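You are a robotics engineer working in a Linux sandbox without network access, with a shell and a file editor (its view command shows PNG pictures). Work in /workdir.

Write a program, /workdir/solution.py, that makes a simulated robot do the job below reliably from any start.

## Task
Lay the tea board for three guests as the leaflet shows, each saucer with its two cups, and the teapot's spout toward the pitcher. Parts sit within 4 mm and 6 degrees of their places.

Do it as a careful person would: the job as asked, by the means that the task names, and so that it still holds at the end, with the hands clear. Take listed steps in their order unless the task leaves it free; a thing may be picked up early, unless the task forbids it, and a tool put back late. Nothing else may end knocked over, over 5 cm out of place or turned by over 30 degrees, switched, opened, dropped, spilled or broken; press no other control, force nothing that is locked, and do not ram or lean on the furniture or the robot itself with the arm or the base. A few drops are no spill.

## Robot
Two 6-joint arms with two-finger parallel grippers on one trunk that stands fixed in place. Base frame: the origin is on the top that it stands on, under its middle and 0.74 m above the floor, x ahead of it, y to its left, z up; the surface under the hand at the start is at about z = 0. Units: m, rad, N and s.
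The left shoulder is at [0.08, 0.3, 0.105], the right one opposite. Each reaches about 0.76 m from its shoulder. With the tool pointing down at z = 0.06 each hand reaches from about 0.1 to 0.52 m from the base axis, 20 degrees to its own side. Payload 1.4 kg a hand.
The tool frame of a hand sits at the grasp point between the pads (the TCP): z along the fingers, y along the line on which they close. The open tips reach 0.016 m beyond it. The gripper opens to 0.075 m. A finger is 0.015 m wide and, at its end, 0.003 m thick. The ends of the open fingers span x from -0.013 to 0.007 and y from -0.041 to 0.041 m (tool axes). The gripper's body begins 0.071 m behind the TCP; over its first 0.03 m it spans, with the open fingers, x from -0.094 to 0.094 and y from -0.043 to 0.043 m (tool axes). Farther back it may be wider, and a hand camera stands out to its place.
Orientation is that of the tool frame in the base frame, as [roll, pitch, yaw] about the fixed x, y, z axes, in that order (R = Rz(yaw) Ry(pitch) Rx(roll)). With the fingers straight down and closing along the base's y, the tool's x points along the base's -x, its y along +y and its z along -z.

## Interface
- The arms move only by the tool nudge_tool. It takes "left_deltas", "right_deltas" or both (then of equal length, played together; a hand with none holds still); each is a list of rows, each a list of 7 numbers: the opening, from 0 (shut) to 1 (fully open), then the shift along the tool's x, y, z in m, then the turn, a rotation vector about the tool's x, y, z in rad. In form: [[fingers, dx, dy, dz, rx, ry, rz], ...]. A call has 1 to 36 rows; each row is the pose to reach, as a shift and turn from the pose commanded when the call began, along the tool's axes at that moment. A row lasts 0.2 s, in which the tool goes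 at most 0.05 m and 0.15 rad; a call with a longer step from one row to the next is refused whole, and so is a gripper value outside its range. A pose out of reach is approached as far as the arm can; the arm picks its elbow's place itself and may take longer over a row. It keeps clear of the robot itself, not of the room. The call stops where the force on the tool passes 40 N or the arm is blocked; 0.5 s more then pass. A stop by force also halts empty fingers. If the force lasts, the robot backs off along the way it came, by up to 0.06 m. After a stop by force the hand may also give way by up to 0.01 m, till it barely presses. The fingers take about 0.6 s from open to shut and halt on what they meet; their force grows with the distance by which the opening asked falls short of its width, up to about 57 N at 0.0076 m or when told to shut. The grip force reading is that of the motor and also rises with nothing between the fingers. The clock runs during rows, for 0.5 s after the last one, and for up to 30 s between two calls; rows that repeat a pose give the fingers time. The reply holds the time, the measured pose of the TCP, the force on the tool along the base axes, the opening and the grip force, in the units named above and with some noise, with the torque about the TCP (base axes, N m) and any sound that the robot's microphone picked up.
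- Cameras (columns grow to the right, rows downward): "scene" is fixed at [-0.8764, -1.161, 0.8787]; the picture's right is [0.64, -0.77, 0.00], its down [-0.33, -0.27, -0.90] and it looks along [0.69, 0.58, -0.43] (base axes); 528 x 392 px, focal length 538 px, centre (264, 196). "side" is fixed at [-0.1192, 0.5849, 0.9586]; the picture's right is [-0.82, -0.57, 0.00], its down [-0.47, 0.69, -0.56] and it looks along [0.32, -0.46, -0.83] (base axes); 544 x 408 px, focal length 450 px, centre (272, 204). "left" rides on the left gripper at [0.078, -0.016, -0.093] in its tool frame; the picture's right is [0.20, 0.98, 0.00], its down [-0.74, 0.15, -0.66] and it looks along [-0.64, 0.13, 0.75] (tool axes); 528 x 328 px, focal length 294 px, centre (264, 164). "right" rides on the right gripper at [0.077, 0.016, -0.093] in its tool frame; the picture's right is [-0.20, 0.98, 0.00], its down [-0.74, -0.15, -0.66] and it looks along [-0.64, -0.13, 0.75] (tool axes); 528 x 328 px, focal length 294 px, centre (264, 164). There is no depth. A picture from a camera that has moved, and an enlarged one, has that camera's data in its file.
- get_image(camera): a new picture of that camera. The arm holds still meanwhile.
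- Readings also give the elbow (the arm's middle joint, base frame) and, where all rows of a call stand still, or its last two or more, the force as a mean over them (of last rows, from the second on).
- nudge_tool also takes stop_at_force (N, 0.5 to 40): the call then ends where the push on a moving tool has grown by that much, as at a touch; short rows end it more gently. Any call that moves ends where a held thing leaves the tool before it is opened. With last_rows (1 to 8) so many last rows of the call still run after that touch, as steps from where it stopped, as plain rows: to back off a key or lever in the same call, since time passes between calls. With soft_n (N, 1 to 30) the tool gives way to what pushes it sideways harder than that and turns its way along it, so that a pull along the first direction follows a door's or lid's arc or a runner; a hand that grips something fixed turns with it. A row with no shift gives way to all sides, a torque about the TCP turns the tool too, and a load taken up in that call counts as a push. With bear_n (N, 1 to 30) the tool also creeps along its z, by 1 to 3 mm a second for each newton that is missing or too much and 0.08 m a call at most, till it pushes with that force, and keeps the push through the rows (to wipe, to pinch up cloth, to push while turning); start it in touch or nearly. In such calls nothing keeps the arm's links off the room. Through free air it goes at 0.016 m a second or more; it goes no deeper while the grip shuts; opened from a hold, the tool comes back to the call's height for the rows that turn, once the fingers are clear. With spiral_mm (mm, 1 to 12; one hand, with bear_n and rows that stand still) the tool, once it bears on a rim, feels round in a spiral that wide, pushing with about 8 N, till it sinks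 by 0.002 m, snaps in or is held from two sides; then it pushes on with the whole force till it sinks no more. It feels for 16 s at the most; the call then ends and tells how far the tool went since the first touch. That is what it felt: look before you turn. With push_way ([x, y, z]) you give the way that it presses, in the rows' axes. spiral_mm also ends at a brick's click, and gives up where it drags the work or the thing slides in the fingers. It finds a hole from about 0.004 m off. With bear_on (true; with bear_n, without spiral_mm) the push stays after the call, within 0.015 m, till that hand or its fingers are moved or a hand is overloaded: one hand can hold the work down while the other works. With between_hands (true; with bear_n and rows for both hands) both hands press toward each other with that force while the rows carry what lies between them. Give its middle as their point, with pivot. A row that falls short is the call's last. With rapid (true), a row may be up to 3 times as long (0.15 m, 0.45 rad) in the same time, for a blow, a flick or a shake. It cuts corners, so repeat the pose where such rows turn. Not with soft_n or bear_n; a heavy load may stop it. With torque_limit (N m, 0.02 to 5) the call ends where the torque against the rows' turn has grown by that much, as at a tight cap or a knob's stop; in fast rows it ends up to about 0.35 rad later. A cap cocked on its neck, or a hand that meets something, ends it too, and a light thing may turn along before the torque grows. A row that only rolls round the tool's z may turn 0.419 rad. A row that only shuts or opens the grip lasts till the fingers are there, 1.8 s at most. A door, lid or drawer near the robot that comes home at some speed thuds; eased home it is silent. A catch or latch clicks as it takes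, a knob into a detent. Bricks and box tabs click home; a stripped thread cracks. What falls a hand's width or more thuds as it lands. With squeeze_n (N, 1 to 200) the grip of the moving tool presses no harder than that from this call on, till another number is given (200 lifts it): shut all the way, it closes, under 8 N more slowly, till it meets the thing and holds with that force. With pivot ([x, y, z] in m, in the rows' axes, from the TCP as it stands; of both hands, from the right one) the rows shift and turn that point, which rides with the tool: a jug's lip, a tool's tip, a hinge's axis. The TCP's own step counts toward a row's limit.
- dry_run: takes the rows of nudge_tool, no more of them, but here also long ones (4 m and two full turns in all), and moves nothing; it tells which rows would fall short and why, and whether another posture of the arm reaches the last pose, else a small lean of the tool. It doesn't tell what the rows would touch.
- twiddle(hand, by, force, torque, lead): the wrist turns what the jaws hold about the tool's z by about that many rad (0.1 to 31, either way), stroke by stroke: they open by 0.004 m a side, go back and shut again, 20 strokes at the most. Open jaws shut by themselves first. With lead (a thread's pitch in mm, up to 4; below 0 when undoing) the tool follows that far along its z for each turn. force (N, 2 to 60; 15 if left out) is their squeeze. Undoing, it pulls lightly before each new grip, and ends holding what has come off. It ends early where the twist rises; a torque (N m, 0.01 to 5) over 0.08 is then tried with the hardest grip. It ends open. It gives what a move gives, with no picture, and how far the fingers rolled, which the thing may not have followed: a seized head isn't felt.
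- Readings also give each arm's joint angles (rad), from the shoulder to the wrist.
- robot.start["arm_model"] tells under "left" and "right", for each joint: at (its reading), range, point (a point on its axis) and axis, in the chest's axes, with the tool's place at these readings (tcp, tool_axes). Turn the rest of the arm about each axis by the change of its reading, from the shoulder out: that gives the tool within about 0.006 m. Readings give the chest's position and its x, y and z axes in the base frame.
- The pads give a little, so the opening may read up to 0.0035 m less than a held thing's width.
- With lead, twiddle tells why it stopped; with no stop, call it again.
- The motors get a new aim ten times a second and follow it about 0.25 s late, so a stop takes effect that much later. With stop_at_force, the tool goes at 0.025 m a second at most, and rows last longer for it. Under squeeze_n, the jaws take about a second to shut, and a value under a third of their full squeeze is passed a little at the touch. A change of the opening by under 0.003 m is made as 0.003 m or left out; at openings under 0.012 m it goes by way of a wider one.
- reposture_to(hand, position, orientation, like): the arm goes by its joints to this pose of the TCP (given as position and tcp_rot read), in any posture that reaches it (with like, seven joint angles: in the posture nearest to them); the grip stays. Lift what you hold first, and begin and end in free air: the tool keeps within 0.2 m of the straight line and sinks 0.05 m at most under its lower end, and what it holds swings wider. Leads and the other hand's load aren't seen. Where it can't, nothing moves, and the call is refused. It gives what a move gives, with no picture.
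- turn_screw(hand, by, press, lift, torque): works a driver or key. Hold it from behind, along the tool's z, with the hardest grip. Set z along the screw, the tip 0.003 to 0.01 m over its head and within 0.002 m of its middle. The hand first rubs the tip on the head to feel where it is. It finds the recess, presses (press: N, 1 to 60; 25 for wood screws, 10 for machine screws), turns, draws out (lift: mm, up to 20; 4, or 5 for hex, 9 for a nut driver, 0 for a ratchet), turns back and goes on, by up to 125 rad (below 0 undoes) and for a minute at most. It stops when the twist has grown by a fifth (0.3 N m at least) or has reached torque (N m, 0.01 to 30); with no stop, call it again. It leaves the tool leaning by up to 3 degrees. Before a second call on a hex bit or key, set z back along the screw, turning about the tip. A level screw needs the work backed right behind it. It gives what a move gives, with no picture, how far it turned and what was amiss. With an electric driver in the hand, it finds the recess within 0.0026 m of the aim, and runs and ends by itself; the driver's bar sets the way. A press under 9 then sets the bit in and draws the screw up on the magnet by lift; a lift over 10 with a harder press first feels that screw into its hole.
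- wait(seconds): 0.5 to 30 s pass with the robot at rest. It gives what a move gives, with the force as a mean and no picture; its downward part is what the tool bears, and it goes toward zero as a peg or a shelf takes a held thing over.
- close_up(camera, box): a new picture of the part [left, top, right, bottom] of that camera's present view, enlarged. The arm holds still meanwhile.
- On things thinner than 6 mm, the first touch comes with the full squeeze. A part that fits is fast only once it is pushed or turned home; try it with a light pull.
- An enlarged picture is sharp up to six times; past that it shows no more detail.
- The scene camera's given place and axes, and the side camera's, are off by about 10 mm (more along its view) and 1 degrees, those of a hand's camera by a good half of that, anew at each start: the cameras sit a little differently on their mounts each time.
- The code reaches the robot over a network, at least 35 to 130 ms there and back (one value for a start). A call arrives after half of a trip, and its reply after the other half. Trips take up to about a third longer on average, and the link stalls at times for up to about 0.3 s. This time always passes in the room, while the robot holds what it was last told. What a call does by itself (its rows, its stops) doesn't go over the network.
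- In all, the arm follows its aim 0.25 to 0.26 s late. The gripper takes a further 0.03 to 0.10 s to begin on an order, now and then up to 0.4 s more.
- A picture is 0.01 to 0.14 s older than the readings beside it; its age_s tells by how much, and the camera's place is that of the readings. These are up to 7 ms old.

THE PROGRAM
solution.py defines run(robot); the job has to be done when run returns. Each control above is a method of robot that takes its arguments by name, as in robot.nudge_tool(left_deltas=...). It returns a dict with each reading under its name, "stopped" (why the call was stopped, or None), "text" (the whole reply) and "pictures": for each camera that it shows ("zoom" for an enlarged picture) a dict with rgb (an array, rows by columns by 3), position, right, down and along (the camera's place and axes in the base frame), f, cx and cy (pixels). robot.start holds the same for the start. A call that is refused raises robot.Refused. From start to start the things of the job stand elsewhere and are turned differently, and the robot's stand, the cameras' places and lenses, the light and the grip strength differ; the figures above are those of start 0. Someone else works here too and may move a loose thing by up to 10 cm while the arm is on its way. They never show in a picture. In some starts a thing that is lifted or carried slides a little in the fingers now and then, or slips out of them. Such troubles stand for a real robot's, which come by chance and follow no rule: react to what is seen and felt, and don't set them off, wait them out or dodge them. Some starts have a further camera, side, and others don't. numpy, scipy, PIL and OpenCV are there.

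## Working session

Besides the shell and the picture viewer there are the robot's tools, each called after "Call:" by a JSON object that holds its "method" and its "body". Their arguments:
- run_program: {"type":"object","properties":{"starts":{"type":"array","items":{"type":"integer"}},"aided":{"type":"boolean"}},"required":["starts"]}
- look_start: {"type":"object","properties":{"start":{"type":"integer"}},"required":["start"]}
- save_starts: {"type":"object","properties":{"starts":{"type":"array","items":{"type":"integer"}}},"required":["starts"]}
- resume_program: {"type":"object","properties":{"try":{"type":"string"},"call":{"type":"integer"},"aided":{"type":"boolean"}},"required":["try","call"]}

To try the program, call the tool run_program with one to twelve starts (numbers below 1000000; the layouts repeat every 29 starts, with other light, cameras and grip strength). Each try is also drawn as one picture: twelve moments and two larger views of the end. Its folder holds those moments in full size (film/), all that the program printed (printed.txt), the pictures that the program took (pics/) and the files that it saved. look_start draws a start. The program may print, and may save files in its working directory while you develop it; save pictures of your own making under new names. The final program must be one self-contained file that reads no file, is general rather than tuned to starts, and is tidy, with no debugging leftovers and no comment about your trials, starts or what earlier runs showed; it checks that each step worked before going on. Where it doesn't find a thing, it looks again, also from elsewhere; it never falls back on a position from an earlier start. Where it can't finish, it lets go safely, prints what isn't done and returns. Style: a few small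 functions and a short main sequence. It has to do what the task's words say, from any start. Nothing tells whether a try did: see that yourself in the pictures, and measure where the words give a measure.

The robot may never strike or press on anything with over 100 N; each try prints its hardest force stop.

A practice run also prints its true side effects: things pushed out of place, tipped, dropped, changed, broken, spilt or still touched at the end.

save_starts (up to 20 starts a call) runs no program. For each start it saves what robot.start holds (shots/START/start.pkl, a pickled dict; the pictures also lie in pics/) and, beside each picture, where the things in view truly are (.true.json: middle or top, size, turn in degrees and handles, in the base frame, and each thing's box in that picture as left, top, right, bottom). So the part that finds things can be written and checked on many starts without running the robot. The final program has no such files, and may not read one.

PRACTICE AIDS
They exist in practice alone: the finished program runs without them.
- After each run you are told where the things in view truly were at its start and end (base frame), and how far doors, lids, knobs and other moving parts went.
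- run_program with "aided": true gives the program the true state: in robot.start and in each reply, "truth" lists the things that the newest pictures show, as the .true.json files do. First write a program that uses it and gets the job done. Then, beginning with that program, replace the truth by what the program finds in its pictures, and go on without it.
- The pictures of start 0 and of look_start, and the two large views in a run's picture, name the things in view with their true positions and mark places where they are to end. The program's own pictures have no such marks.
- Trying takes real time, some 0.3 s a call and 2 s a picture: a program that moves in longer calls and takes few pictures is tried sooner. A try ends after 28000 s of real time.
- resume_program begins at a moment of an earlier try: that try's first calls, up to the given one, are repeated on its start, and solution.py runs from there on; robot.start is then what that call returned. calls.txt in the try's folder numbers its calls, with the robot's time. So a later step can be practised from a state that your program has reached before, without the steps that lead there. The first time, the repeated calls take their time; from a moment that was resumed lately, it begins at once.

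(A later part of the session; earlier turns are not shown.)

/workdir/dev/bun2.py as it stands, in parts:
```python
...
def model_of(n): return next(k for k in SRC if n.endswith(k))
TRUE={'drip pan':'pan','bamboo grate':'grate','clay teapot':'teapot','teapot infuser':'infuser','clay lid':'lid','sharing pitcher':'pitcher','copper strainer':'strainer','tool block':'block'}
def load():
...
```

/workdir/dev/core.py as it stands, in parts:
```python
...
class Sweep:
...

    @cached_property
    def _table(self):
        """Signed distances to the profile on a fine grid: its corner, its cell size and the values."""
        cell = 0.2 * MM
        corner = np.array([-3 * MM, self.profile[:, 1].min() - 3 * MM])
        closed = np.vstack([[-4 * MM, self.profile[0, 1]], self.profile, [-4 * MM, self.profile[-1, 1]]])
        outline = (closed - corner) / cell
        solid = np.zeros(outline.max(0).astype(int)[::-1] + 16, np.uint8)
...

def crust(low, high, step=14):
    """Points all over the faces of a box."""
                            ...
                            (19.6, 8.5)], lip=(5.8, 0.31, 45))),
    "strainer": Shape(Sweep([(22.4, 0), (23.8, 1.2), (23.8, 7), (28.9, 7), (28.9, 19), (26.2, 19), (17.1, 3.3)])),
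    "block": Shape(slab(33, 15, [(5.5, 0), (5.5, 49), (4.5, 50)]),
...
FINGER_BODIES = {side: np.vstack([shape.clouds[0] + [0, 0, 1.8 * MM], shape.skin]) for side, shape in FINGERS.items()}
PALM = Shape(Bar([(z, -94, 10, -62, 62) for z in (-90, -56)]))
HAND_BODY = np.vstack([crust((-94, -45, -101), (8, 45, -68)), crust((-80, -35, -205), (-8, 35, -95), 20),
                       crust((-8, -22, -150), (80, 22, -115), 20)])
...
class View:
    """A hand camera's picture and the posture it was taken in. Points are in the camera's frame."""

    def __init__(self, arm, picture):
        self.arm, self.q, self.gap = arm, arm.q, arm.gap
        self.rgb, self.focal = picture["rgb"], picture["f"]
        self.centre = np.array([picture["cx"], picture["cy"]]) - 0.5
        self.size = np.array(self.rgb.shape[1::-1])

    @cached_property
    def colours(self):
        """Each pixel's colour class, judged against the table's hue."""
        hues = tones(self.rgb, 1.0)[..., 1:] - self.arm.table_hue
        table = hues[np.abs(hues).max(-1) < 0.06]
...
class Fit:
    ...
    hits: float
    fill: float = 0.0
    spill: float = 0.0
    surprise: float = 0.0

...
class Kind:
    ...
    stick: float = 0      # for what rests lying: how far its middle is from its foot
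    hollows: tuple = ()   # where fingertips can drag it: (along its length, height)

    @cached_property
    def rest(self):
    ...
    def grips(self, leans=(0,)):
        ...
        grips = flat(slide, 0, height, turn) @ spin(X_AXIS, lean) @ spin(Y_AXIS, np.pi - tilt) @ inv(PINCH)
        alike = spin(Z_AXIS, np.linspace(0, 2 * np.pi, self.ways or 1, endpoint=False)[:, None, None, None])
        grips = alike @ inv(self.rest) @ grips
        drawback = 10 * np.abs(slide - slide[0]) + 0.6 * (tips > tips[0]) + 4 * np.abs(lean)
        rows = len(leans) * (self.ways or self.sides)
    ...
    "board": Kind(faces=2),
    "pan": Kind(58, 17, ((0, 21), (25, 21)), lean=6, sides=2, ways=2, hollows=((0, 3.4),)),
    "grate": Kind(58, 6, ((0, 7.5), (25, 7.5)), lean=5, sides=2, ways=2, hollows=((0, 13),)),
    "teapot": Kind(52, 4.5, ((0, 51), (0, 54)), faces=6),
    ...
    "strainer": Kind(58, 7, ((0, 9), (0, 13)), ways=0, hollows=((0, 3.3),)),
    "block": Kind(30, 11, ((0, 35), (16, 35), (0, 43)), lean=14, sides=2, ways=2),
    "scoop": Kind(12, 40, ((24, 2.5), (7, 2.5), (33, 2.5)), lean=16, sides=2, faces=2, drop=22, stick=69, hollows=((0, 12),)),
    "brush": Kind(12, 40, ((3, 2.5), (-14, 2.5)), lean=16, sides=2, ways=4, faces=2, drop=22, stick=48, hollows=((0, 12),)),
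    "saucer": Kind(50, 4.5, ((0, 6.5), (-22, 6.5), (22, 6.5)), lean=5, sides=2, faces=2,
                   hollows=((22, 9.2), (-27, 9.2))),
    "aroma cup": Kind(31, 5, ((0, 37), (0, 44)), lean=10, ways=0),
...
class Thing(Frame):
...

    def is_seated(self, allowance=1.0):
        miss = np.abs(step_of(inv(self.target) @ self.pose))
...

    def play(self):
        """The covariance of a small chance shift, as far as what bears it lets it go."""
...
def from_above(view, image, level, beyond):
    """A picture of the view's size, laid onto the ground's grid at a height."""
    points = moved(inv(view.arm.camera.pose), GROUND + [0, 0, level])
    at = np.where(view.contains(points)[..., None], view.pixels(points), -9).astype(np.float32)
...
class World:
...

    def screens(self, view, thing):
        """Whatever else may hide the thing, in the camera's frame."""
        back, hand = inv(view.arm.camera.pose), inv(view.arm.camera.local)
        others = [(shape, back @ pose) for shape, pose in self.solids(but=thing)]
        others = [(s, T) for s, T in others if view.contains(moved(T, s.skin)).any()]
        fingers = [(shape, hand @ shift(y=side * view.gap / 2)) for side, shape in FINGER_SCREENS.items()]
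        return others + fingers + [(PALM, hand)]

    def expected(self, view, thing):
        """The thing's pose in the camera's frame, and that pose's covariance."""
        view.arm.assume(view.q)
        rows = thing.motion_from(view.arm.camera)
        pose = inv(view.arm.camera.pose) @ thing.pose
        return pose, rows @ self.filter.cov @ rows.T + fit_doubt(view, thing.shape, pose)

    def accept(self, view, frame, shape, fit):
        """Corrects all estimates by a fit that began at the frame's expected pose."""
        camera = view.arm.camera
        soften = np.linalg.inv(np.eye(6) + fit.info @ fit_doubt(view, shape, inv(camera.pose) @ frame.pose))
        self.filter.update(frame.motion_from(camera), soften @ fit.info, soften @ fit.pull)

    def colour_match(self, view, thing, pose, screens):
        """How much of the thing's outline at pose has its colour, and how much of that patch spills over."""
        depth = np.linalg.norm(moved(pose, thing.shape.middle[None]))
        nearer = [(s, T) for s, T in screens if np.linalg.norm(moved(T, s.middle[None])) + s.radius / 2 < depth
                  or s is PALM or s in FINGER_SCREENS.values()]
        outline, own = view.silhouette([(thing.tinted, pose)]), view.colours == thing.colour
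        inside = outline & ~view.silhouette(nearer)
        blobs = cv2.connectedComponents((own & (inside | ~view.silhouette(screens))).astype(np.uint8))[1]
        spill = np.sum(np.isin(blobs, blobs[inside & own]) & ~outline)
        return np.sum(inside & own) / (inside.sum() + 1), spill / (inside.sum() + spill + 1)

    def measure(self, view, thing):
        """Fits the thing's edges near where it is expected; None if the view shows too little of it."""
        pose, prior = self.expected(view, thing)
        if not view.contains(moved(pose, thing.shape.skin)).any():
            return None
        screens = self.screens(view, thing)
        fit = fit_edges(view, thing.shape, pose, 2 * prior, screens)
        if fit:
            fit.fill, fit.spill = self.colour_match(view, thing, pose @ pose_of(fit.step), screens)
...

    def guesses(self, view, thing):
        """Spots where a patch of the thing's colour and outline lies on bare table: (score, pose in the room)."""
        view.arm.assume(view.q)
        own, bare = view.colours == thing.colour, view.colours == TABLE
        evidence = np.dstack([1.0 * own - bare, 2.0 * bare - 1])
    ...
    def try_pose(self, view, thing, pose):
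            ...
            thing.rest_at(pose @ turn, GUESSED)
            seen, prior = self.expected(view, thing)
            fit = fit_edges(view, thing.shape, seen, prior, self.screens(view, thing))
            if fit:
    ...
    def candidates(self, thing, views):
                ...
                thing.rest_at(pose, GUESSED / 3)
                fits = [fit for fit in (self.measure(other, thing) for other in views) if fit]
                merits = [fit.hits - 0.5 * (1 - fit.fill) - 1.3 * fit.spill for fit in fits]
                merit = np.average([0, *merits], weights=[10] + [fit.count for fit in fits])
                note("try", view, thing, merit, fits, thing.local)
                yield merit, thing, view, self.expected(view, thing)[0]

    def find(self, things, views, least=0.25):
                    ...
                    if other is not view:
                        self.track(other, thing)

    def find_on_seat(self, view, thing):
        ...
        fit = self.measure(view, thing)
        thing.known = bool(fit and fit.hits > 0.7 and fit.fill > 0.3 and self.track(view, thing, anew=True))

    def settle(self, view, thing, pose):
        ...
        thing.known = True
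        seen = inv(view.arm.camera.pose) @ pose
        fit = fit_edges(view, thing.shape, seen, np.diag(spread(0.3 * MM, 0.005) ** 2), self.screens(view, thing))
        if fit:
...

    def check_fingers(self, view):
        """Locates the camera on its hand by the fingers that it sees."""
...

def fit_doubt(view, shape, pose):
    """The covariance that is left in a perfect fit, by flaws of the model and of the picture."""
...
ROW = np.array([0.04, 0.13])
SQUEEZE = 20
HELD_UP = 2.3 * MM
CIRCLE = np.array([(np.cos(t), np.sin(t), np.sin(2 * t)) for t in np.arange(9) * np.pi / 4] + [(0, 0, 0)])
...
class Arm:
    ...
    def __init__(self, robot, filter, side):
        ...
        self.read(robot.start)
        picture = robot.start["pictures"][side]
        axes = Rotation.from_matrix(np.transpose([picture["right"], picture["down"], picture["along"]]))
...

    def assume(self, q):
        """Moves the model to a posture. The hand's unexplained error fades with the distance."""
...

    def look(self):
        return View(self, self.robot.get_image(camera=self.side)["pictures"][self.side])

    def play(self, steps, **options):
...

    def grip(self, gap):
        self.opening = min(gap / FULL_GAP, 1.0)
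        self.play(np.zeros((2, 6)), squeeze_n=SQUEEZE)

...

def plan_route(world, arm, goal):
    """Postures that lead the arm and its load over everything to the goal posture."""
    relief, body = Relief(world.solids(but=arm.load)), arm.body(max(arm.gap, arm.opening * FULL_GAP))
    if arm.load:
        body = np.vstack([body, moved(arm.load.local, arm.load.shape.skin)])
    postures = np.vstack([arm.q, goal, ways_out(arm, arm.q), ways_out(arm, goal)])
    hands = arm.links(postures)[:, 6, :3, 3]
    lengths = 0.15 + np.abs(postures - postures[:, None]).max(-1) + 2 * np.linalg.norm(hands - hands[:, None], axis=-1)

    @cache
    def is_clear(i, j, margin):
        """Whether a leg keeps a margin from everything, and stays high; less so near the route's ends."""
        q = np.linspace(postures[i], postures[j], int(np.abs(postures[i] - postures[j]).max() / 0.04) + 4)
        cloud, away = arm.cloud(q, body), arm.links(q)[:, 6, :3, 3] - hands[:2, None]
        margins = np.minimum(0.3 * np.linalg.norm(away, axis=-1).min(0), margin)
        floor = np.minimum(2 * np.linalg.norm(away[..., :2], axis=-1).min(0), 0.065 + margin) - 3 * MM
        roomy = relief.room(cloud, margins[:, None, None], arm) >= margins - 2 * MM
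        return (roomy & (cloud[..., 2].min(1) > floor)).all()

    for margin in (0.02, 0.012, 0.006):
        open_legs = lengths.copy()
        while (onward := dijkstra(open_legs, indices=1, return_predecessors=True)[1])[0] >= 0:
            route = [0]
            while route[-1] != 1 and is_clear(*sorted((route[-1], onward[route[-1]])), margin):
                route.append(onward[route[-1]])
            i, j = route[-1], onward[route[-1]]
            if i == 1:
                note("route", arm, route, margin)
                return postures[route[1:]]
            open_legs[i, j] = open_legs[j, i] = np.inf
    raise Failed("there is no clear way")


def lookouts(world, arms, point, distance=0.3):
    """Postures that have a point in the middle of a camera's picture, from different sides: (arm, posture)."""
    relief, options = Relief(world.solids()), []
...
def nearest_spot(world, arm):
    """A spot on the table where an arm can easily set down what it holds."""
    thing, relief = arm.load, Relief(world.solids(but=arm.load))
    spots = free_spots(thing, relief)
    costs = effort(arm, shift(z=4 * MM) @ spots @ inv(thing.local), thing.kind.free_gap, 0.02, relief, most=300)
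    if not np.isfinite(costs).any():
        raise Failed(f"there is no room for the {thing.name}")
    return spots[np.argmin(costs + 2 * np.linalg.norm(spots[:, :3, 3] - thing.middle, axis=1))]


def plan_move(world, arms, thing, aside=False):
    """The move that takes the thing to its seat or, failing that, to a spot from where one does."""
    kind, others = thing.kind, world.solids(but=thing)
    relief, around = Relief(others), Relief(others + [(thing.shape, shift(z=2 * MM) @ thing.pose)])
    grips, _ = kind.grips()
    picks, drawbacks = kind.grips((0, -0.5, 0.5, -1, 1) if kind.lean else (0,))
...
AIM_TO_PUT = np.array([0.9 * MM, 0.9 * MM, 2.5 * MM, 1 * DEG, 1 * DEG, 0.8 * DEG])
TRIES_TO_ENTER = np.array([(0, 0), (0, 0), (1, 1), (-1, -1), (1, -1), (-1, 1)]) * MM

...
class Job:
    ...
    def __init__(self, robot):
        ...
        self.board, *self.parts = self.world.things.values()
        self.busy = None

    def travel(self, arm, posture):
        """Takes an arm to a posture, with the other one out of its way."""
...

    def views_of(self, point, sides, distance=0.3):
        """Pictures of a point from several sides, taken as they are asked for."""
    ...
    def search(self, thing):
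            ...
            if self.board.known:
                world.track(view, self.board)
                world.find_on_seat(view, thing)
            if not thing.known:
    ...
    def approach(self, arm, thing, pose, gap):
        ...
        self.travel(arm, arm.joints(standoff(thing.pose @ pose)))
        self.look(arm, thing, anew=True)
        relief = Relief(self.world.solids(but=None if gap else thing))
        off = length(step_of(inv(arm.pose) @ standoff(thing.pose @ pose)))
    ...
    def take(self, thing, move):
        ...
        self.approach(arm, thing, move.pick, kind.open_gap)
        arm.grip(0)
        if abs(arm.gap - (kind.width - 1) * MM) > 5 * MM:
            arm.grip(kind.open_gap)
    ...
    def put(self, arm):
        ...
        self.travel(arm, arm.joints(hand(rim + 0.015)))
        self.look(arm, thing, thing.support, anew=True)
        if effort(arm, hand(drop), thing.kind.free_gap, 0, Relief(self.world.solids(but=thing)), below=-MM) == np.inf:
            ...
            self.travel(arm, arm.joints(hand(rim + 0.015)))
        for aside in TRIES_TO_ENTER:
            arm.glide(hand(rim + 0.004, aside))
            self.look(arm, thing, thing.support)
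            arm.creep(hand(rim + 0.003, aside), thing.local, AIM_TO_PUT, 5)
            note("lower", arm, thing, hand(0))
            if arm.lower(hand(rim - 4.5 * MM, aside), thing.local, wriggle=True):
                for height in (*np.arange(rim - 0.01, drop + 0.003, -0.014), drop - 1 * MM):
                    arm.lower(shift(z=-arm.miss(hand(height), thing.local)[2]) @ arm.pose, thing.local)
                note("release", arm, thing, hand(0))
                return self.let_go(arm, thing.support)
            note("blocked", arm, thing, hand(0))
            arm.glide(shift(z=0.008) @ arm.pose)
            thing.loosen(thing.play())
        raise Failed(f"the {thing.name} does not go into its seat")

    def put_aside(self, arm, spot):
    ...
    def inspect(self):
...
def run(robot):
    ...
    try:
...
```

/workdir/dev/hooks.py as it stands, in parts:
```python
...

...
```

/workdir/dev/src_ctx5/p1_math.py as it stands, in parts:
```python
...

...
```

View /workdir/dev/a.png

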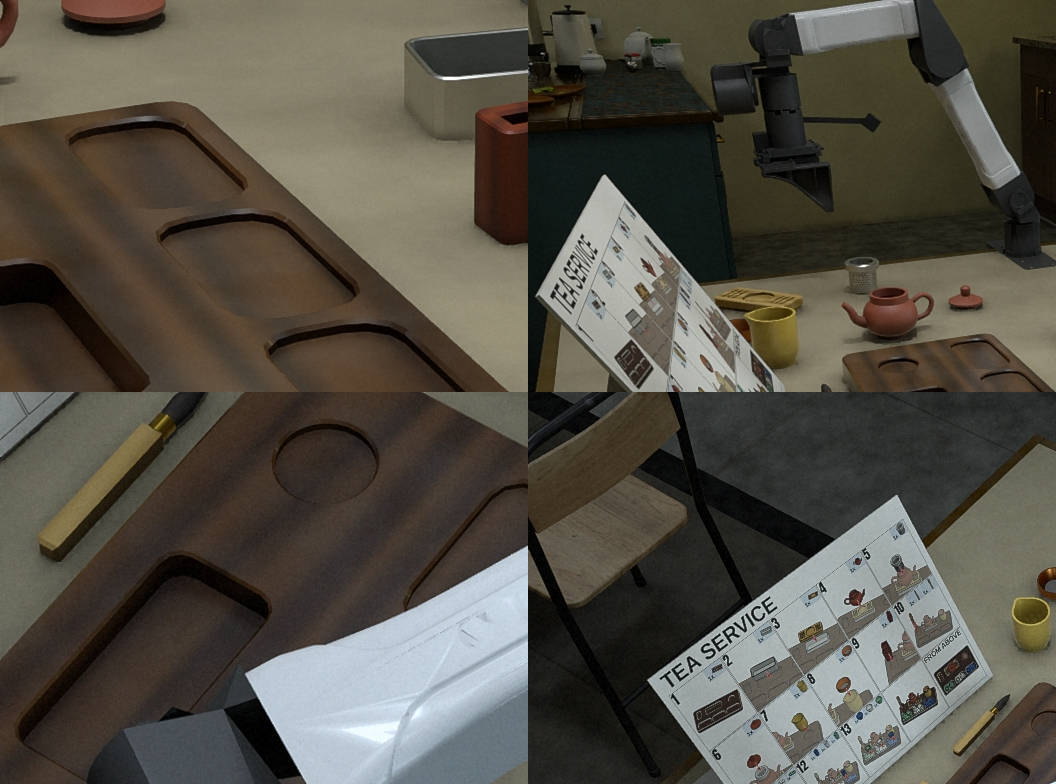

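```bash
cd /workdir/dev; cat > e4.py <<'E'
from ed import *
# ---- shapes
sub('p2', '''def crust(low, high, step=14):''', '''def box(low, high):
    return Shape(Bar([(z, low[0], high[0], low[1], high[1]) for z in (low[2], high[2])]))


def crust(low, high, step=14):''')
sub('p2b', '''PALM = Shape(Bar([(z, -94, 10, -62, 62) for z in (-90, -56)]))
''', '''PALM = box((-94, -62, -90), (10, 62, -56))
LINK_SCREENS = {1: box((-40, -45, -40), (40, 45, 300)), 2: box((-30, -40, -20), (280, 40, 100)),
                3: box((-40, -40, -40), (115, 40, 80)), 6: box((-82, -38, -205), (-6, 38, -90))}
''')
# ---- views
sub('p4', '''    """A hand camera's picture and the posture it was taken in. Points are in the camera's frame."""

    def __init__(self, arm, picture):
        self.arm, self.q, self.gap = arm, arm.q, arm.gap
        self.rgb, self.focal = picture["rgb"], picture["f"]
        self.centre = np.array([picture["cx"], picture["cy"]]) - 0.5
        self.size = np.array(self.rgb.shape[1::-1])
''', '''    """A camera's picture, and how the arms that may show in it stood. Points are in the camera's frame."""

    def __init__(self, camera, picture, arms=()):
        self.camera, self.stances, self.anchored = camera, [(arm, arm.q, arm.gap) for arm in arms], False
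        self.rgb, self.focal = picture["rgb"], picture["f"]
        self.centre = np.array([picture["cx"], picture["cy"]]) - 0.5
        self.size = np.array(self.rgb.shape[1::-1])

    @property
    def room(self):
        """The room's pose in the camera's frame. Puts the arms' models as they stood."""
        for arm, q, _ in self.stances:
            arm.assume(q)
        return inv(self.camera.pose)
''', 'self.arm.table_hue', 'self.camera.table_hue', '''    fill: float = 0.0
    spill: float = 0.0
''', '')
# ---- filter
sub('p5', '''    def reset(self, span, cov):''', '''    def save(self):
        return self.cov.copy(), [dict(vars(member)) for member in self.members]

    def load(self, state):
        self.cov = state[0].copy()
        for member, saved in zip(self.members, state[1]):
            vars(member).update(saved)

    def reset(self, span, cov):''')
s=open('src/p5_filter.py').read().rstrip('\n')+'''


def camera_pose(picture):
    axes = Rotation.from_matrix(np.transpose([picture["right"], picture["down"], picture["along"]]))
    return frame(picture["position"], axes.as_matrix())


class Camera(Frame):
    """A camera that is fixed in the room, or to a hand that reads as given."""

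    def __init__(self, filter, robot, name, sigma, hand=None, reading=np.eye(4)):
        self.robot, self.name, self.table_hue = robot, name, None
        self.first = robot.start["pictures"][name]
        self.nominal = inv(reading) @ camera_pose(self.first)
        super().__init__(filter, self.nominal, sigma, hand)

    def close_up(self, point, reach, arms):
        """An enlarged picture of what lies within reach of a point."""
        whole = View(self, self.first)
        seen = moved(whole.room, point[None])[0]
        half = np.maximum(whole.focal * reach / seen[2], whole.size[1] / 12)
        corners = np.clip(whole.pixels(seen), half, whole.size - half) + [[-half], [half]]
        reply = self.robot.close_up(camera=self.name, box=np.clip(corners, 0, whole.size).ravel().tolist())
        self.loosen(np.diag(spread(0.2 * MM, 0) ** 2))
        return View(self, reply["pictures"]["zoom"], arms)


'''
open('src/p5_filter.py','w').write(s)
# ---- things
sub('p6', '''    hollows: tuple = ()   # where fingertips can drag it: (along its length, height)
''', '''    hollows: tuple = ()   # where fingertips can drag it: (along its length, height)
    squeeze: float = 20   # how hard it is held (N)
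''', '''    @property
    def open_gap(self):''', '''    @cached_property
    def alike(self):
        """The turns that make no difference."""
        return spin(Z_AXIS, np.linspace(0, 2 * np.pi, self.ways or 1, endpoint=False))

    @property
    def open_gap(self):''', '''        alike = spin(Z_AXIS, np.linspace(0, 2 * np.pi, self.ways or 1, endpoint=False)[:, None, None, None])
        grips = alike @ inv(self.rest) @ grips
''', '''        grips = self.alike[:, None, None, None] @ inv(self.rest) @ grips
''', 'hollows=((0, 3.4),)),', 'hollows=((0, 3.4),), squeeze=40),', 'hollows=((0, 13),)),', 'hollows=((0, 13),), squeeze=40),',
 'lean=14, sides=2, ways=2),', 'lean=14, sides=2, ways=2, squeeze=45),', 'hollows=((22, 9.2), (-27, 9.2))),', 'hollows=((22, 9.2), (-27, 9.2)), squeeze=40),',
 '((24, 2.5), (7, 2.5), (33, 2.5))', '((24, 2.5), (7, 2.5), (33, 2.5), (-5, 2.5))')
between('p6', '    def is_seated(', '    def play(', '''    def fits(self, allowance=1.0, height=0.0):
        """Whether it is in its seat, or that high over it."""
        miss = np.abs(step_of(inv(self.target @ shift(z=height)) @ self.pose))
        lifted = miss[2] + miss[3:5] @ self.shape.foot[::-1]
        errors = np.hypot(*miss[:2]), lifted, np.hypot(*miss[3:5]), miss[5] * (self.kind.ways > 0)
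        return (errors < allowance * spread(2.8 * MM, 3.5 * DEG)[1:5]).all()

    def is_seated(self, allowance=1.0):
        return self.known and self.parent is self.support and self.fits(allowance)

''')
sub('p6', 'points = moved(inv(view.arm.camera.pose), GROUND + [0, 0, level])', 'points = moved(view.room, GROUND + [0, 0, level])')
between('p6', '    def screens(', '    def guesses(', '''    def screens(self, view, thing):
        """Whatever else may hide the thing, in the camera's frame."""
        room = view.room
        others = self.solids(but=thing) + [screen for arm, _, gap in view.stances for screen in arm.screens(gap)]
        return [(shape, room @ pose) for shape, pose in others]

    def expected(self, view, frame, shape):
        """A shape's pose in the camera's frame, and that pose's covariance."""
        pose, rows = view.room @ frame.pose, frame.motion_from(view.camera)
        return pose, rows @ self.filter.cov @ rows.T + fit_doubt(view, shape, pose)

    def accept(self, view, frame, shape, fit):
        """Corrects all estimates by a fit that began at the frame's expected pose."""
        soften = np.linalg.inv(np.eye(6) + fit.info @ fit_doubt(view, shape, view.room @ frame.pose))
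        self.filter.update(frame.motion_from(view.camera), soften @ fit.info, soften @ fit.pull)

    def colour_match(self, view, thing, fit):
        """How much of the thing's fitted outline has its colour, and how much of that patch spills over."""
        pose, screens = view.room @ thing.pose @ pose_of(fit.step), self.screens(view, thing)
        depth = np.linalg.norm(moved(pose, thing.shape.middle[None]))
        nearer = [(s, T) for s, T in screens if np.linalg.norm(moved(T, s.middle[None])) + s.radius / 2 < depth
                  or s is PALM or s in FINGER_SCREENS.values()]
        outline, own = view.silhouette([(thing.tinted, pose)]), view.colours == thing.colour
        inside = outline & ~view.silhouette(nearer)
        blobs = cv2.connectedComponents((own & (inside | ~view.silhouette(screens))).astype(np.uint8))[1]
        spill = np.sum(np.isin(blobs, blobs[inside & own]) & ~outline)
        return np.sum(inside & own) / (inside.sum() + 1), spill / (inside.sum() + spill + 1)

    def measure(self, view, thing):
        """Fits the thing's edges near where it is expected; None if the view shows too little of it."""
        pose, prior = self.expected(view, thing, thing.shape)
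        if not view.contains(moved(pose, thing.shape.skin)).any():
            return None
        fit = fit_edges(view, thing.shape, pose, 2 * prior, self.screens(view, thing))
        if fit:
            fit.surprise = fit.step @ np.linalg.solve(prior, fit.step)
        return fit

    def refine(self, views, thing):
        """Corrects the estimates by each view that bears them out: the count of edges and the merit in each."""
        outcome = {}
        for view in views:
            fit = self.measure(view, thing)
            outcome[view] = (fit.count, fit.hits - max(fit.surprise - 12, 0) / 150) if fit else (0, 0)
            if outcome[view][1] > 0.5:
                self.accept(view, thing, thing.shape, fit)
        return outcome

    def track(self, views, thing, anew=False):
        """Refines the thing's pose; anew, also which way it faces. True if it is seen, False if it is missed."""
        start, (same, *others) = self.filter.save(), thing.kind.turns
        counts, merits = np.transpose(list(self.refine(views, thing).values()))
        if not counts.any():
            return None
        weights, options = np.minimum(counts, 150), [(merits, same, 0, self.filter.save())]
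        doubtful = counts.sum() > 60 and (anew or merits[counts > 0].min() < 0.78)
        trials = [(same, 2.5), (same, 6)] * doubtful + [(turn, 5) for turn in others] * anew
        for (turn, shifts), first in product(trials, np.flatnonzero(counts > 0.4 * weights.max())):
            self.filter.load(start)
            thing.turn(turn)
            thing.loosen(thing.play() * shifts ** 2)
            for arm, *_ in views[0].stances:
                arm.hand.loosen(ASTRAY * (not thing.held and not views[0].anchored))
            outcome = self.refine(views[first:] + views[:first], thing)
            shown, merits = np.transpose([outcome[view] for view in views])
            options.append((merits * np.minimum(1.3 * shown / (counts + 1), 1), turn, shifts, self.filter.save()))
        scores, turned, shifts = np.transpose([(np.average(np.maximum(merits, 0.5), weights=weights), turn is not same, shifts)
                                               for merits, turn, shifts, _ in options])
        if scores.max() < scores[turned == 0].max() + 0.03:
            scores -= turned + 0.032 * np.sqrt(shifts)
        merits, *_, state = options[scores.argmax()]
        seen = np.average(merits, weights=weights) > 0.5
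        self.filter.load(state if seen else start)
        note("track", thing, seen, counts, options, scores.argmax(), start)
        views[0].anchored |= seen and not thing.held
        return bool(seen) if seen or counts.sum() > 60 else None

''')
sub('p6', '''        view.arm.assume(view.q)
        own, bare''', '''        own, bare''', 'seen, prior = self.expected(view, thing)\n', 'seen, prior = self.expected(view, thing, thing.shape)\n',
'''                fits = [fit for fit in (self.measure(other, thing) for other in views) if fit]
                merits = [fit.hits - 0.5 * (1 - fit.fill) - 1.3 * fit.spill for fit in fits]
                merit = np.average([0, *merits], weights=[10] + [fit.count for fit in fits])
                note("try", view, thing, merit, fits, thing.local)
                yield merit, thing, view, self.expected(view, thing)[0]
''', '''                counts, merits = [10], [0]
                for other in views:
                    if fit := self.measure(other, thing):
                        fill, spill = self.colour_match(other, thing, fit)
                        counts.append(fit.count)
                        merits.append(fit.hits - 0.5 * (1 - fill) - 1.3 * spill)
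                yield np.average(merits, weights=counts), thing, view, view.room @ thing.pose
''', '''            view.arm.assume(view.q)
            pose = view.arm.camera.pose @ seen
''', '''            pose = inv(view.room) @ seen
''', 'self.track(other, thing)', 'self.track([other], thing)',
'''        thing.known = bool(fit and fit.hits > 0.7 and fit.fill > 0.3 and self.track(view, thing, anew=True))
''', '''        if fit and fit.hits > 0.7 and self.colour_match(view, thing, fit)[0] > 0.3:
            thing.known = bool(self.track([view], thing, anew=True))
''', 'seen = inv(view.arm.camera.pose) @ pose\n', 'seen = view.room @ pose\n', '''            view.arm.assume(view.q)
            paper''', '''            paper''')
between('p6', '    def check_fingers(', 'def fit_doubt(', '''    def check_fingers(self, arm):
        """Locates the camera on its hand by the fingers that its first picture shows."""
        view = View(arm.camera, arm.camera.first, [arm])
        for side, finger in arm.fingers.items():
            pose, prior = self.expected(view, finger, FINGERS[side])
            fit = fit_edges(view, FINGERS[side], pose, prior, [(PALM, inv(arm.camera.local))])
            if fit and fit.hits > 0.5:
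                self.accept(view, finger, FINGERS[side], fit)


''')
# ---- arm
sub('p7', 'SQUEEZE = 20\n', '')
between('p7', '        picture = robot.start', '    def assume(', '''        self.camera = Camera(filter, robot, side, spread(4 * MM, 0.5 * DEG), self.hand, self.reading)
        self.fingers = {k: Frame(filter, shift(y=k * self.gap / 2), spread(0.3 * MM, 0.003), self.hand) for k in FINGERS}
        self.opening, self.load, self.tried = 0.0, None, []

    def read(self, reply):
        axes = Rotation.from_euler("xyz", reply[self.side + "_tcp_rot"]).as_matrix()
        self.gap = reply[self.side + "_finger_gap"]
        self.stand_at(frame(reply[self.side + "_position"], axes))

    def stand_at(self, reading):
        self.reading, self.q = reading, inverse(inv(self.base) @ reading)
        self.assume(self.q)

''')
sub('p7', '''        return View(self, self.robot.get_image(camera=self.side)["pictures"][self.side])
''', '''        """A new picture; its camera's place also tells where the hand has come to rest."""
        picture = self.robot.get_image(camera=self.side)["pictures"][self.side]
        self.stand_at(camera_pose(picture) @ inv(self.camera.nominal))
        return View(self.camera, picture, [self])
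''', '''    def look(self):''', '''    def screens(self, gap):
        """The parts of the arm that may hide things: (shape, pose)."""
        hand, links = self.hand.pose, self.foot.pose @ self.chain.links
        fingers = [(shape, hand @ shift(y=side * gap / 2)) for side, shape in FINGER_SCREENS.items()]
        return fingers + [(PALM, hand)] + [(shape, links[k]) for k, shape in LINK_SCREENS.items()]

    def look(self):''', '''    def grip(self, gap):''', '''    def grip(self, gap, squeeze=20):''', 'squeeze_n=SQUEEZE', 'squeeze_n=squeeze')
# ---- planning
between('p8', 'def plan_route(', 'def lookouts(', '''def plan_route(world, arm, goal):
    """Postures that lead the arm and its load over everything to the goal posture."""
    relief, body = Relief(world.solids(but=arm.load)), arm.body(max(arm.gap, arm.opening * FULL_GAP))
    if arm.load:
        body = np.vstack([body, moved(arm.load.local, arm.load.shape.skin)])
    postures = np.vstack([arm.q, goal, ways_out(arm, arm.q), ways_out(arm, goal)])
    hands = arm.links(postures)[:, 6, :3, 3]
    costs = 0.15 + np.abs(postures - postures[:, None]).max(-1) + 2 * np.linalg.norm(hands - hands[:, None], axis=-1)

    def tolls(i, j):
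        """What a leg costs for each margin from things and table that it doesn't keep; less is asked near the ends."""
        q = np.linspace(postures[i], postures[j], int(np.abs(postures[i] - postures[j]).max() / 0.04) + 4)
        cloud, away = arm.cloud(q, body), arm.links(q)[:, 6, :3, 3] - hands[:2, None]
        for margin, toll in ((0.02, 2), (0.012, 4), (0.006, 8), (0.0025, 30)):
            margins = np.minimum(0.3 * np.linalg.norm(away, axis=-1).min(0), margin)
            floor = np.minimum(2 * np.linalg.norm(away[..., :2], axis=-1).min(0), 0.005 + 4 * margin) - 3 * MM
            tight = (relief.room(cloud, margins[:, None, None], arm) < margins - 2 * MM) | (cloud[..., 2].min(1) < floor)
            if not tight.any():
                return
            yield toll * (1 + tight.sum() / 10)

    checked = set()
    while True:
        route, onward = [0], dijkstra(costs, indices=1, return_predecessors=True)[1]
        while route[-1] != 1:
            route.append(onward[route[-1]])
        leg = next((leg for leg in zip(route, route[1:]) if leg not in checked), None)
        if leg is None:
            note("route", arm, route, tolls)
            return postures[route[1:]]
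        checked |= {leg, leg[::-1]}
        costs[leg] = costs[leg[::-1]] = costs[leg] + sum(tolls(*leg))


''')
sub('p8', '''    thing, relief = arm.load, Relief(world.solids(but=arm.load))
    spots = free_spots(thing, relief)
''', '''    thing, relief = arm.load, Relief(world.solids(but=arm.load))
    rest, gap = thing.kind.rest, thing.kind.free_gap
    thing.turn(min(thing.kind.alike, key=lambda turn: (rest @ inv(thing.local @ turn))[2, 2]))
    lowest = moved(rest @ inv(thing.local), arm.body(gap))[:, 2].min()
    spots = shift(z=max(-lowest, 0)) @ free_spots(thing, relief)
''', 'inv(thing.local), thing.kind.free_gap, 0.02, relief, most=300)', 'inv(thing.local), gap, 0.02, relief, most=300)',
'''def plan_move(''', '''def surroundings(world, thing):
    """What the open hand keeps clear of as it takes a thing: the thing too, unless its head overhangs the fingers."""
    itself = [] if thing.kind.stick and thing.parent else [(thing.shape, shift(z=2 * MM) @ thing.pose)]
    return Relief(world.solids(but=thing) + itself)


def plan_move(''', '''    kind, others = thing.kind, world.solids(but=thing)
    relief, around = Relief(others), Relief(others + [(thing.shape, shift(z=2 * MM) @ thing.pose)])
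''', '''    kind, relief, around = thing.kind, Relief(world.solids(but=thing)), surroundings(world, thing)
''')
# ---- job
sub('p9', '(1, -1), (-1, 1)]) * MM', '(1, -1), (-1, 1)]) * 1.5 * MM', '''        self.busy = None

    def travel''', '''        self.busy, self.cameras = None, []

    def travel''')
between('p9', '    def look(', '    def views_of(', '''    def look(self, arm, *watched, anew=False, closely=False):
        """Refines what is near by new pictures. Fails if a watched thing, or one on the table, is not there."""
        views = [arm.look()]
        if closely:
            views += [camera.close_up(watched[0].middle, 0.1, self.arms) for camera in self.cameras]
        for thing in self.world.near(arm.pose[:3, 3], watched):
            missed = self.world.track(views, thing, anew and thing in watched) is False
            if missed and thing.held:
                raise Failed(f"the {thing.name} has shifted in the fingers")
            if missed and (thing in watched or thing.parent is None):
                thing.lose()
                self.world.find([thing], views[:1], 0.45)
                if not arm.load or thing in watched:
                    raise Failed(f"the {thing.name} is not where it was")

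    def survey(self):
        """Sweeps both cameras over the table and finds the board, the leaflet and the parts."""
        world, views = self.world, []
        for arm in self.arms:
            world.check_fingers(arm)
            for posture in SCAN:
                arm.follow(mirrored(arm, posture))
                views.append(arm.look())
            arm.opening, arm.camera.table_hue = 1.0, table_hue(views[-len(SCAN):])
        world.find([self.board], views)
        if not self.board.known:
            self.search(self.board)
        world.find_leaflet(views)
        for least in (0.55, 0.25):
            world.find([part for part in self.parts if not part.known], views, least)

    def enlist_cameras(self):
        """Locates the room's cameras by the board. Those that show it well give a second sight of each seat."""
        for name in sorted(self.robot.start["pictures"].keys() & {"scene", "side"}):
            camera = Camera(self.world.filter, self.robot, name, np.r_[0.008, 0.008, 0.02, [0.8 * DEG] * 3])
            views = (camera.close_up(self.board.middle, reach, self.arms) for reach in (0.5, 0.2))
            if all(self.world.refine([view], self.board)[view][1] > 0.55 for view in views):
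                self.cameras.append(camera)
        note("cameras", self.cameras)

''')
sub('p9', 'world.track(view, self.board)\n                world.find_on', 'world.track([view], self.board)\n                world.find_on',
 'relief = Relief(self.world.solids(but=None if gap else thing))', 'relief = surroundings(self.world, thing) if gap else Relief(self.world.solids(but=thing))',
 '        arm.grip(0)\n', '        arm.grip(0, kind.squeeze)\n',
 'self.look(arm, thing, thing.support, anew=True)', 'self.look(arm, thing, thing.support, anew=True, closely=True)',
 'self.world.track(view, self.board)', 'self.world.track([view], self.board)', 'self.world.track(view, part)', 'self.world.track([view], part)',
 '        job.survey()\n', '        job.survey()\n        job.enlist_cameras()\n',
 'self.look(arm, thing, anew=True)\n        note("placed"', 'self.look(arm, thing, anew=True, closely=bool(support))\n        note("placed"')
between('p9', '        for aside in TRIES_TO_ENTER', '        raise Failed(f"the {thing.name} does not go', '''        for aside in TRIES_TO_ENTER:
            arm.glide(hand(rim + 0.004, aside))
            self.look(arm, thing, thing.support, closely=True)
            arm.creep(hand(rim + 0.003, aside), thing.local, AIM_TO_PUT, 5)
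            note("lower", arm, thing, hand(0))
            if arm.lower(hand(rim - 4.5 * MM, aside), thing.local, wriggle=True):
                for height in (*np.arange(rim - 0.01, drop + 0.003, -0.014), drop - 1 * MM):
                    if not arm.lower(shift(z=-arm.miss(hand(height), thing.local)[2]) @ arm.pose, thing.local):
                        break
            self.look(arm, thing, thing.support, closely=True)
            note("down", arm, thing, hand(drop))
            if thing.fits(1.2, drop):
                return self.let_go(arm, thing.support)
            arm.glide(shift(z=0.004 - arm.miss(hand(rim), thing.local)[2]) @ arm.pose)
''')
s=open('hooks.py').read()
i=s.index('        v, t, f, first'); j=s.index('    elif tag == "drag"')
s=s[:i]+'''        t, seen, counts, options, k, start = a; m, turn, shifts, _ = options[k]
        fmt = lambda m: "/".join(f"{x * 100:.0f}" if c else "-" for x, c in zip(m, counts))
        was = start[1][t.filter.members.index(t)]["local"]
        extra = f"<{'T' if not np.allclose(turn, np.eye(4)) else 'W'}{shifts}:{fmt(options[0][0])}{mmdeg(inv(was) @ t.local)}>" if shifts else ""
        DEV["tracks"].append(f"{'' if seen else '!'}{short(t.name)}:{'/'.join(f'{c:.0f}' for c in counts)}={fmt(m)}{extra}")
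    elif tag == "cameras": say("CAMERAS", *[(c.name, mmdeg(inv(c.nominal) @ c.local)) for c in a[0]])
'''+s[j:]
s=s.replace('''        if a[2] < 0.012: say("route tight", len(a[1]))''','''        level = max(len(list(a[2](*leg))) for leg in zip(a[1], a[1][1:]))
        if level > 1: say("route tight", level, len(a[1]))''')
s=s.replace('''elif tag in ("lower", "blocked", "release"):
        arm, t, h = a; say(tag,''','''elif tag in ("lower", "down"):
        arm, t, h = a; say("blocked" if tag == "down" and not t.fits(1.2, t.kind.drop * MM) else tag,''')
s=s.replace('if name != "get_image": DEV["last"] = r','if name == "nudge_tool": DEV["last"] = r')
i=s.index('def dump_look'); j=s.index('plain_run = run')
s=s[:i]+'''def event(*a):
    if "events" not in DEV: DEV["events"] = open("events.pkl", "wb")
    pickle.dump((DEV["calls"], *a), DEV["events"]); DEV["events"].flush()


def logged(cls, name, describe):
    plain = getattr(cls, name)
    def call(self, *a, **k):
        if not DEV.get("inside"): event(name, *describe(self, *a, **k))
        DEV["inside"] = DEV.get("inside", 0) + 1
        try: return plain(self, *a, **k)
        finally: DEV["inside"] -= 1
    setattr(cls, name, call)


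def dump_look(job, arm, first):
    if "looks" not in DEV: DEV["looks"] = open("looks.pkl", "wb")
    for a in job.arms: a.assume(a.q)
    pickle.dump(dict(call=first, last=DEV["calls"], side=arm.side, gap=arm.gap, hand=arm.pose, load=arm.load and arm.load.name, poses={t.name: t.pose for t in job.world.known()},
                     cameras={c.name: c.pose for c in (arm.camera, *job.cameras)}, links={a.side: (a.foot.pose @ a.chain.links, a.hand.pose, a.gap) for a in job.arms}, leaflet=job.world.fixtures[-1][1]), DEV["looks"]); DEV["looks"].flush()


plain_look = Job.look
def dumped_look(job, arm, *a, **k):
    first = DEV["calls"] + 1
    try: return plain_look(job, arm, *a, **k)
    finally: dump_look(job, arm, first)
Job.look = dumped_look
logged(Job, "look", lambda job, arm, *w, **k: (arm.side, [t.name for t in w], k, [t.name for t in job.parts if t.placed]))
logged(Job, "search", lambda job, t: (t.name,))
logged(Job, "inspect", lambda job: ())
logged(Thing, "hold", lambda t, hand, level, grip: (t.name, t.filter.members.index(hand), level, grip))
logged(Thing, "release", lambda t, support: (t.name, bool(support)))
logged(Thing, "lose", lambda t: (t.name, t.local))
plain_views = Job.views_of
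def dumped_views(job, *a):
    for view in plain_views(job, *a):
        first = DEV["calls"]
        try: yield view
        finally: dump_look(job, view.stances[0][0], first)
Job.views_of = dumped_views
'''+s[j:]
open('hooks.py','w').write(s)
E
python e4.py && python mk.py && grep -n "view.arm\|view.q\b\|view.gap\|cache\b" core.py
sed -i 's/circle 2.2\\|\\] grasp\\|\\] lower\\|\\] release/circle 2.2\\|\\] grasp\\|\\] lower\\|\\] down/' lg.sh
cat > s1.py <<'E'
import sys,time,pickle,core; from core import *; from data import scan; from mont import load,mont,Image
np.set_printoptions(precision=1,suppress=True,linewidth=190)
NOTES=[]; core.note=lambda *a: NOTES.append(a)
NAME={'drip pan':'pan','bamboo grate':'grate','clay teapot':'teapot','teapot infuser':'infuser','clay lid':'lid','sharing pitcher':'pitcher','copper strainer':'strainer','tool block':'block','bamboo scoop':'scoop','pot brush':'brush'}
def name(n): return NAME.get(n,n.replace('oblong ',''))
def setup(i):
    L,truth=scan(i); st=load(i); robot=type('R',(),dict(start=st)); W=World(); arms={h:Arm(robot,W.filter,h) for h in('left','right')}; V=[]
    for A in arms.values(): W.check_fingers(A)
    cams=[Camera(W.filter,robot,n,np.r_[0.008,0.008,0.02,[0.8*DEG]*3]) for n in('scene','side')]; first=[View(c,c.first,arms.values()) for c in cams]
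    for tag,h,rd,gap,pic in L[:20]:
        A=arms[h]; A.stand_at(camera_pose(pic)@inv(A.camera.nominal)); A.gap=gap; V.append(View(A.camera,pic,[A]))
    for A in arms.values(): A.camera.table_hue=table_hue([v for v in V if v.camera is A.camera])
    return W,arms,first,V,truth
def errors(W,truth):
    P=[];Q=[];out={}
    for t in truth:
        th=W.things[name(t['name'])]
        if th.known: P.append(moved(th.pose,th.shape.middle[None])[0][:2]); Q.append(t['centre'][:2]); out[th.name]=(th,t)
    P,Q=np.array(P),np.array(Q); k=np.linalg.norm(P-Q,axis=1)<0.03; a,b=P[k]-P[k].mean(0),Q[k]-Q[k].mean(0)
    ang=np.arctan2(np.sum(a[:,0]*b[:,1]-a[:,1]*b[:,0]),np.sum(a*b)); R=spin(2,ang)[:2,:2]; E=np.linalg.norm((P-P[k].mean(0))@R.T+Q[k].mean(0)-Q,axis=1)*1e3
    bad=[]
    for e,(th,t) in zip(E,out.values()):
        y=(heading(th.pose@inv(th.kind.rest))+ang)/DEG-t['yaw']+(90 if th.kind.stick else 0)+(90 if th.name=='block' else 0); per=180 if th.kind.ways==2 else 360; y=(y+per/2)%per-per/2
        if th.kind.ways==0 or th.name=='pitcher': y=0
        if e>4.5 or abs(y)>4: bad.append(f'{th.name}:{e:.0f}mm,{y:.0f}deg')
    return np.median(E).round(1),bad,[n for n,t in W.things.items() if not t.known]
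def study(W,V):
    W.find([W.things['board']],V)
    W.find_leaflet(V)
    for least in (0.55,0.25): W.find([t for t in W.things.values() if not t.known],V,least)
if __name__=='__main__':
    for i in map(int,sys.argv[1:]):
        t0=time.time(); NOTES.clear(); W,arms,first,V,truth=setup(i); study(W,V); out=[]
        for v in first:
            c,m=W.refine([v],W.things['board'])[v]; more=[W.refine([v],t)[v] for t in W.known()]; cc,mm=np.transpose(more)
            out.append(f"{v.camera.name} {c} {m:.2f} all {np.average(mm,weights=cc):.2f} {step_of(inv(v.camera.nominal)@v.camera.local)/spread(MM,DEG)}")
        print(i,round(time.time()-t0),'s',*errors(W,truth),*out,flush=True)
E
export OMP_NUM_THREADS=1 OPENBLAS_NUM_THREADS=1; (python s1.py $(seq 0 2 28) > o1.txt 2>&1 &  python s1.py $(seq 1 2 27) > o2.txt 2>&1; wait); cat o1.txt o2.txt | sed 's/  */ /g'
```

```text
9:from functools import cache, cached_property
Traceback (most recent call last):
 File "/workdir/dev/s1.py", line 33, in <module>
 t0=time.time(); NOTES.clear(); W,arms,first,V,truth=setup(i); study(W,V); out=[]
 ~~~~~^^^^^
 File "/workdir/dev/s1.py", line 28, in study
 W.find([W.things['board']],V)
 ~~~~~~^^^^^^^^^^^^^^^^^^^^^^^
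 File "/workdir/dev/core.py", line 1123, in find
 self.track([other], thing)
 ~~~~~~~~~~^^^^^^^^^^^^^^^^
 File "/workdir/dev/core.py", line 1031, in track
 trials = [(same, 2.5), (same, 6)] * doubtful + [(turn, 5) for turn in others] * anew
 ~~~~~~~~~~~~~~~~~~~~~~~~~^~~~~~~~~~
TypeError: can't multiply sequence by non-int of type 'numpy.bool'
Traceback (most recent call last):
 File "/workdir/dev/s1.py", line 33, in <module>
 t0=time.time(); NOTES.clear(); W,arms,first,V,truth=setup(i); study(W,V); out=[]
 ~~~~~^^^^^
 File "/workdir/dev/s1.py", line 28, in study
 W.find([W.things['board']],V)
 ~~~~~~^^^^^^^^^^^^^^^^^^^^^^^
 File "/workdir/dev/core.py", line 1123, in find
 self.track([other], thing)
 ~~~~~~~~~~^^^^^^^^^^^^^^^^
 File "/workdir/dev/core.py", line 1031, in track
 trials = [(same, 2.5), (same, 6)] * doubtful + [(turn, 5) for turn in others] * anew
 ~~~~~~~~~~~~~~~~~~~~~~~~~^~~~~~~~~~
TypeError: can't multiply sequence by non-int of type 'numpy.bool'
```

```bash
cd /workdir/dev; python - <<'E'
from ed import *
sub('p6','doubtful = counts.sum() > 60 and (anew or merits[counts > 0].min() < 0.78)','doubtful = bool(counts.sum() > 60 and (anew or merits[counts > 0].min() < 0.78))')
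sub('p1','from functools import cache, cached_property','from functools import cached_property')
E
python mk.py; export OMP_NUM_THREADS=1 OPENBLAS_NUM_THREADS=1; (python s1.py $(seq 0 2 28) > o1.txt 2>&1 &  python s1.py $(seq 1 2 27) > o2.txt 2>&1; wait); cat o1.txt o2.txt | sed 's/  */ /g'
```

```text
0 29 s 1.7 [] [] scene 155 0.86 all 0.86 [ -8.9 -7.4 -31.3 0.3 -0.9 0.2] side 250 0.76 all 0.85 [ 3.9 2.7 -13. -0. 0.5 0.1]
2 27 s 0.6 [] [] scene 297 0.91 all 0.88 [ 5.4 -0.1 21.9 -1.4 1. 0.2] side 415 0.89 all 0.90 [-2.1 -6. 9.5 0.1 0.9 0.5]
4 27 s 1.6 ['pitcher:5mm,0deg'] [] scene 209 0.87 all 0.87 [ -2.6 -10.7 -29.3 -0.9 0.1 -0.3] side 34 0.96 all 0.89 [ 0.2 -4.1 -4.3 -0. -0.3 0.4]
6 28 s 1.1 [] [] scene 132 0.78 all 0.79 [-5.5 -1.9 -4.8 -0.4 -0.5 0. ] side 88 0.84 all 0.78 [-4.7 6.7 -7.5 0.1 0.5 -0.2]
8 24 s 1.6 [] [] scene 133 0.87 all 0.88 [ -2.2 3. -19.8 -0.4 -0.5 -0.2] side 368 0.91 all 0.89 [-1.1 -5.2 -9.2 -0.9 -0.6 -0. ]
10 23 s 1.2 [] [] scene 498 0.91 all 0.89 [ 1.3 1.6 -17.9 0.6 0.9 -0.2] side 183 0.93 all 0.90 [ -3.7 -3.9 -11.1 -0.5 -0.2 0.2]
12 26 s 1.3 [] [] scene 357 0.88 all 0.89 [ -5.2 -10.7 -27.9 0. -0.3 -0.8] side 511 0.89 all 0.87 [ 2.5 -7.7 -11.9 0.4 0.5 0.5]
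14 24 s 1.4 [] [] scene 254 0.85 all 0.86 [-7.5 -1. -2.1 -0.8 -0.2 0.3] side 92 0.96 all 0.90 [ 4.7 -8.4 -14.4 -0.6 -0.2 -0.5]
16 26 s 1.7 [] [] scene 430 0.83 all 0.86 [ 0.2 5.7 -2.9 0.5 1. 0. ] side 301 0.90 all 0.89 [ -6.4 -3.2 -16.8 0.1 0.1 -0.4]
18 28 s 3.1 ['pitcher:6mm,0deg', 'strainer:5mm,0deg', 'green tasting cup:15mm,0deg', 'white saucer:12mm,-1deg'] [] scene 144 0.91 all 0.88 [ -0.5 -11.1 -27.1 0.1 -0.2 0.6] side 353 0.85 all 0.83 [ -1.3 -1.8 -15.1 -0.4 -0.1 -0.2]
20 26 s 2.1 [] [] scene 424 0.85 all 0.85 [ -3. -4.4 -10.3 0.6 0.3 1. ] side 405 0.89 all 0.89 [-1.5 -8.8 -3.5 -0.5 0.7 -0.3]
22 26 s 1.4 [] [] scene 479 0.85 all 0.87 [ 1.8 -4.4 6. 0.1 -0.3 -0.6] side 365 0.86 all 0.84 [14.1 1.1 -1. -0. -0.3 0.5]
24 25 s 1.1 [] [] scene 472 0.87 all 0.89 [ -4.7 -2.4 -12. -0.7 -0.5 -0. ] side 163 0.86 all 0.83 [-2.4 2.9 -8.3 0.5 -0.3 -0.3]
26 26 s 1.1 [] [] scene 567 0.88 all 0.87 [ 3.3 4.6 3.7 -0.6 0.7 -0.2] side 171 0.73 all 0.80 [ 0.2 -7.7 -13.9 -0.1 -0.1 0.5]
28 25 s 1.4 [] [] scene 147 0.83 all 0.84 [ -4.5 -12.3 -6.3 0.3 0.1 0.2] side 332 0.87 all 0.88 [ 2.3 -4.5 -8.8 -0.4 0.7 0.6]
1 27 s 1.4 [] [] scene 391 0.89 all 0.89 [ 0.7 -2.9 19.6 0.5 0. 0.5] side 74 0.88 all 0.87 [ -3.1 0.6 -21.9 -0.5 -0.4 0.1]
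3 26 s 1.2 [] [] scene 470 0.87 all 0.86 [-3.6 -8. -7.3 -0.3 -0.3 0. ] side 171 0.95 all 0.88 [-2. 2.8 -3.9 -0.2 0.2 -0. ]
5 28 s 1.5 ['pitcher:6mm,0deg'] [] scene 440 0.87 all 0.85 [-3.7 -1.7 9. -1. -0.1 1.1] side 244 0.77 all 0.82 [ 8.2 -1. 8.5 -0.2 0.1 1.2]
7 25 s 1.4 [] [] scene 471 0.81 all 0.85 [-0.9 -1.5 -3.5 0.3 -1.2 1.7] side 484 0.86 all 0.85 [ 9.8 -5.1 -17.3 -0.1 1.1 -0. ]
9 24 s 1.8 [] [] scene 359 0.87 all 0.88 [-3.1 1.9 12.4 -0.5 -0.4 -0.3] side 145 0.90 all 0.87 [ -1.7 -1.4 -10.8 -0.5 0.5 0.1]
11 23 s 0.9 [] ['pitcher'] scene 358 0.85 all 0.85 [ -0.4 -9.5 -10.4 0.3 0.5 0.4] side 525 0.88 all 0.89 [ 7.9 -4.9 -4.3 -0. 0.2 0.1]
13 31 s 4.4 ['grate:6mm,0deg', 'teapot:7mm,1deg', 'infuser:5mm,0deg', 'lid:8mm,0deg', 'pitcher:6mm,0deg', 'strainer:21mm,0deg', 'block:8mm,-0deg', 'green tasting cup:19mm,0deg'] [] scene 472 0.89 all 0.73 [ 2.5 1.6 -26.7 0.1 0.3 0.3] side 418 0.84 all 0.78 [-6.9 -0.7 -6.5 -0.1 0.7 -0.6]
15 26 s 2.0 [] [] scene 543 0.85 all 0.82 [ 0.1 0. 16.2 -0.3 -0.1 -0.1] side 175 0.76 all 0.80 [ 1.8 -9.1 -19.3 0. -0.8 0.3]
17 25 s 1.7 ['pitcher:5mm,0deg'] [] scene 247 0.89 all 0.90 [ 2.9 -7.4 -12.4 -0.4 0.2 -0.2] side 284 0.86 all 0.84 [ 5. -4.1 -0.7 -0.8 -0.3 -0.4]
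19 26 s 0.8 [] [] scene 349 0.88 all 0.87 [ 4.8 -2.5 -21.7 0.2 1.1 1.1] side 176 0.82 all 0.82 [ -1.7 -7.1 -16.8 -0.2 -0.3 -0.4]
21 23 s 1.5 ['pitcher:6mm,0deg'] [] scene 242 0.87 all 0.86 [ 4.6 1.5 -14.3 -0.8 -0.2 0.8] side 86 0.92 all 0.90 [ 0.4 2.8 -2.6 -0.2 -0.2 -0. ]
23 28 s 1.4 [] [] scene 99 0.70 all 0.81 [ -1.4 1. -17.6 -0.2 -0.7 0.5] side 99 0.92 all 0.84 [-1.7 -0.1 -8.8 -0.3 0.9 0.4]
25 28 s 1.0 [] [] scene 157 0.78 all 0.79 [ -2. -8.3 -31.6 -0. -0.3 -1.5] side 66 0.73 all 0.83 [ 1.8 -9.3 -14.3 0.3 0.2 0.1]
27 28 s 3.0 ['infuser:5mm,0deg', 'block:5mm,0deg'] [] scene 323 0.90 all 0.90 [-7. -6.4 -2.3 0.6 0.1 0. ] side 473 0.88 all 0.87 [ 4.3 -5. 0.7 -0.3 -0.6 -0.7]
```

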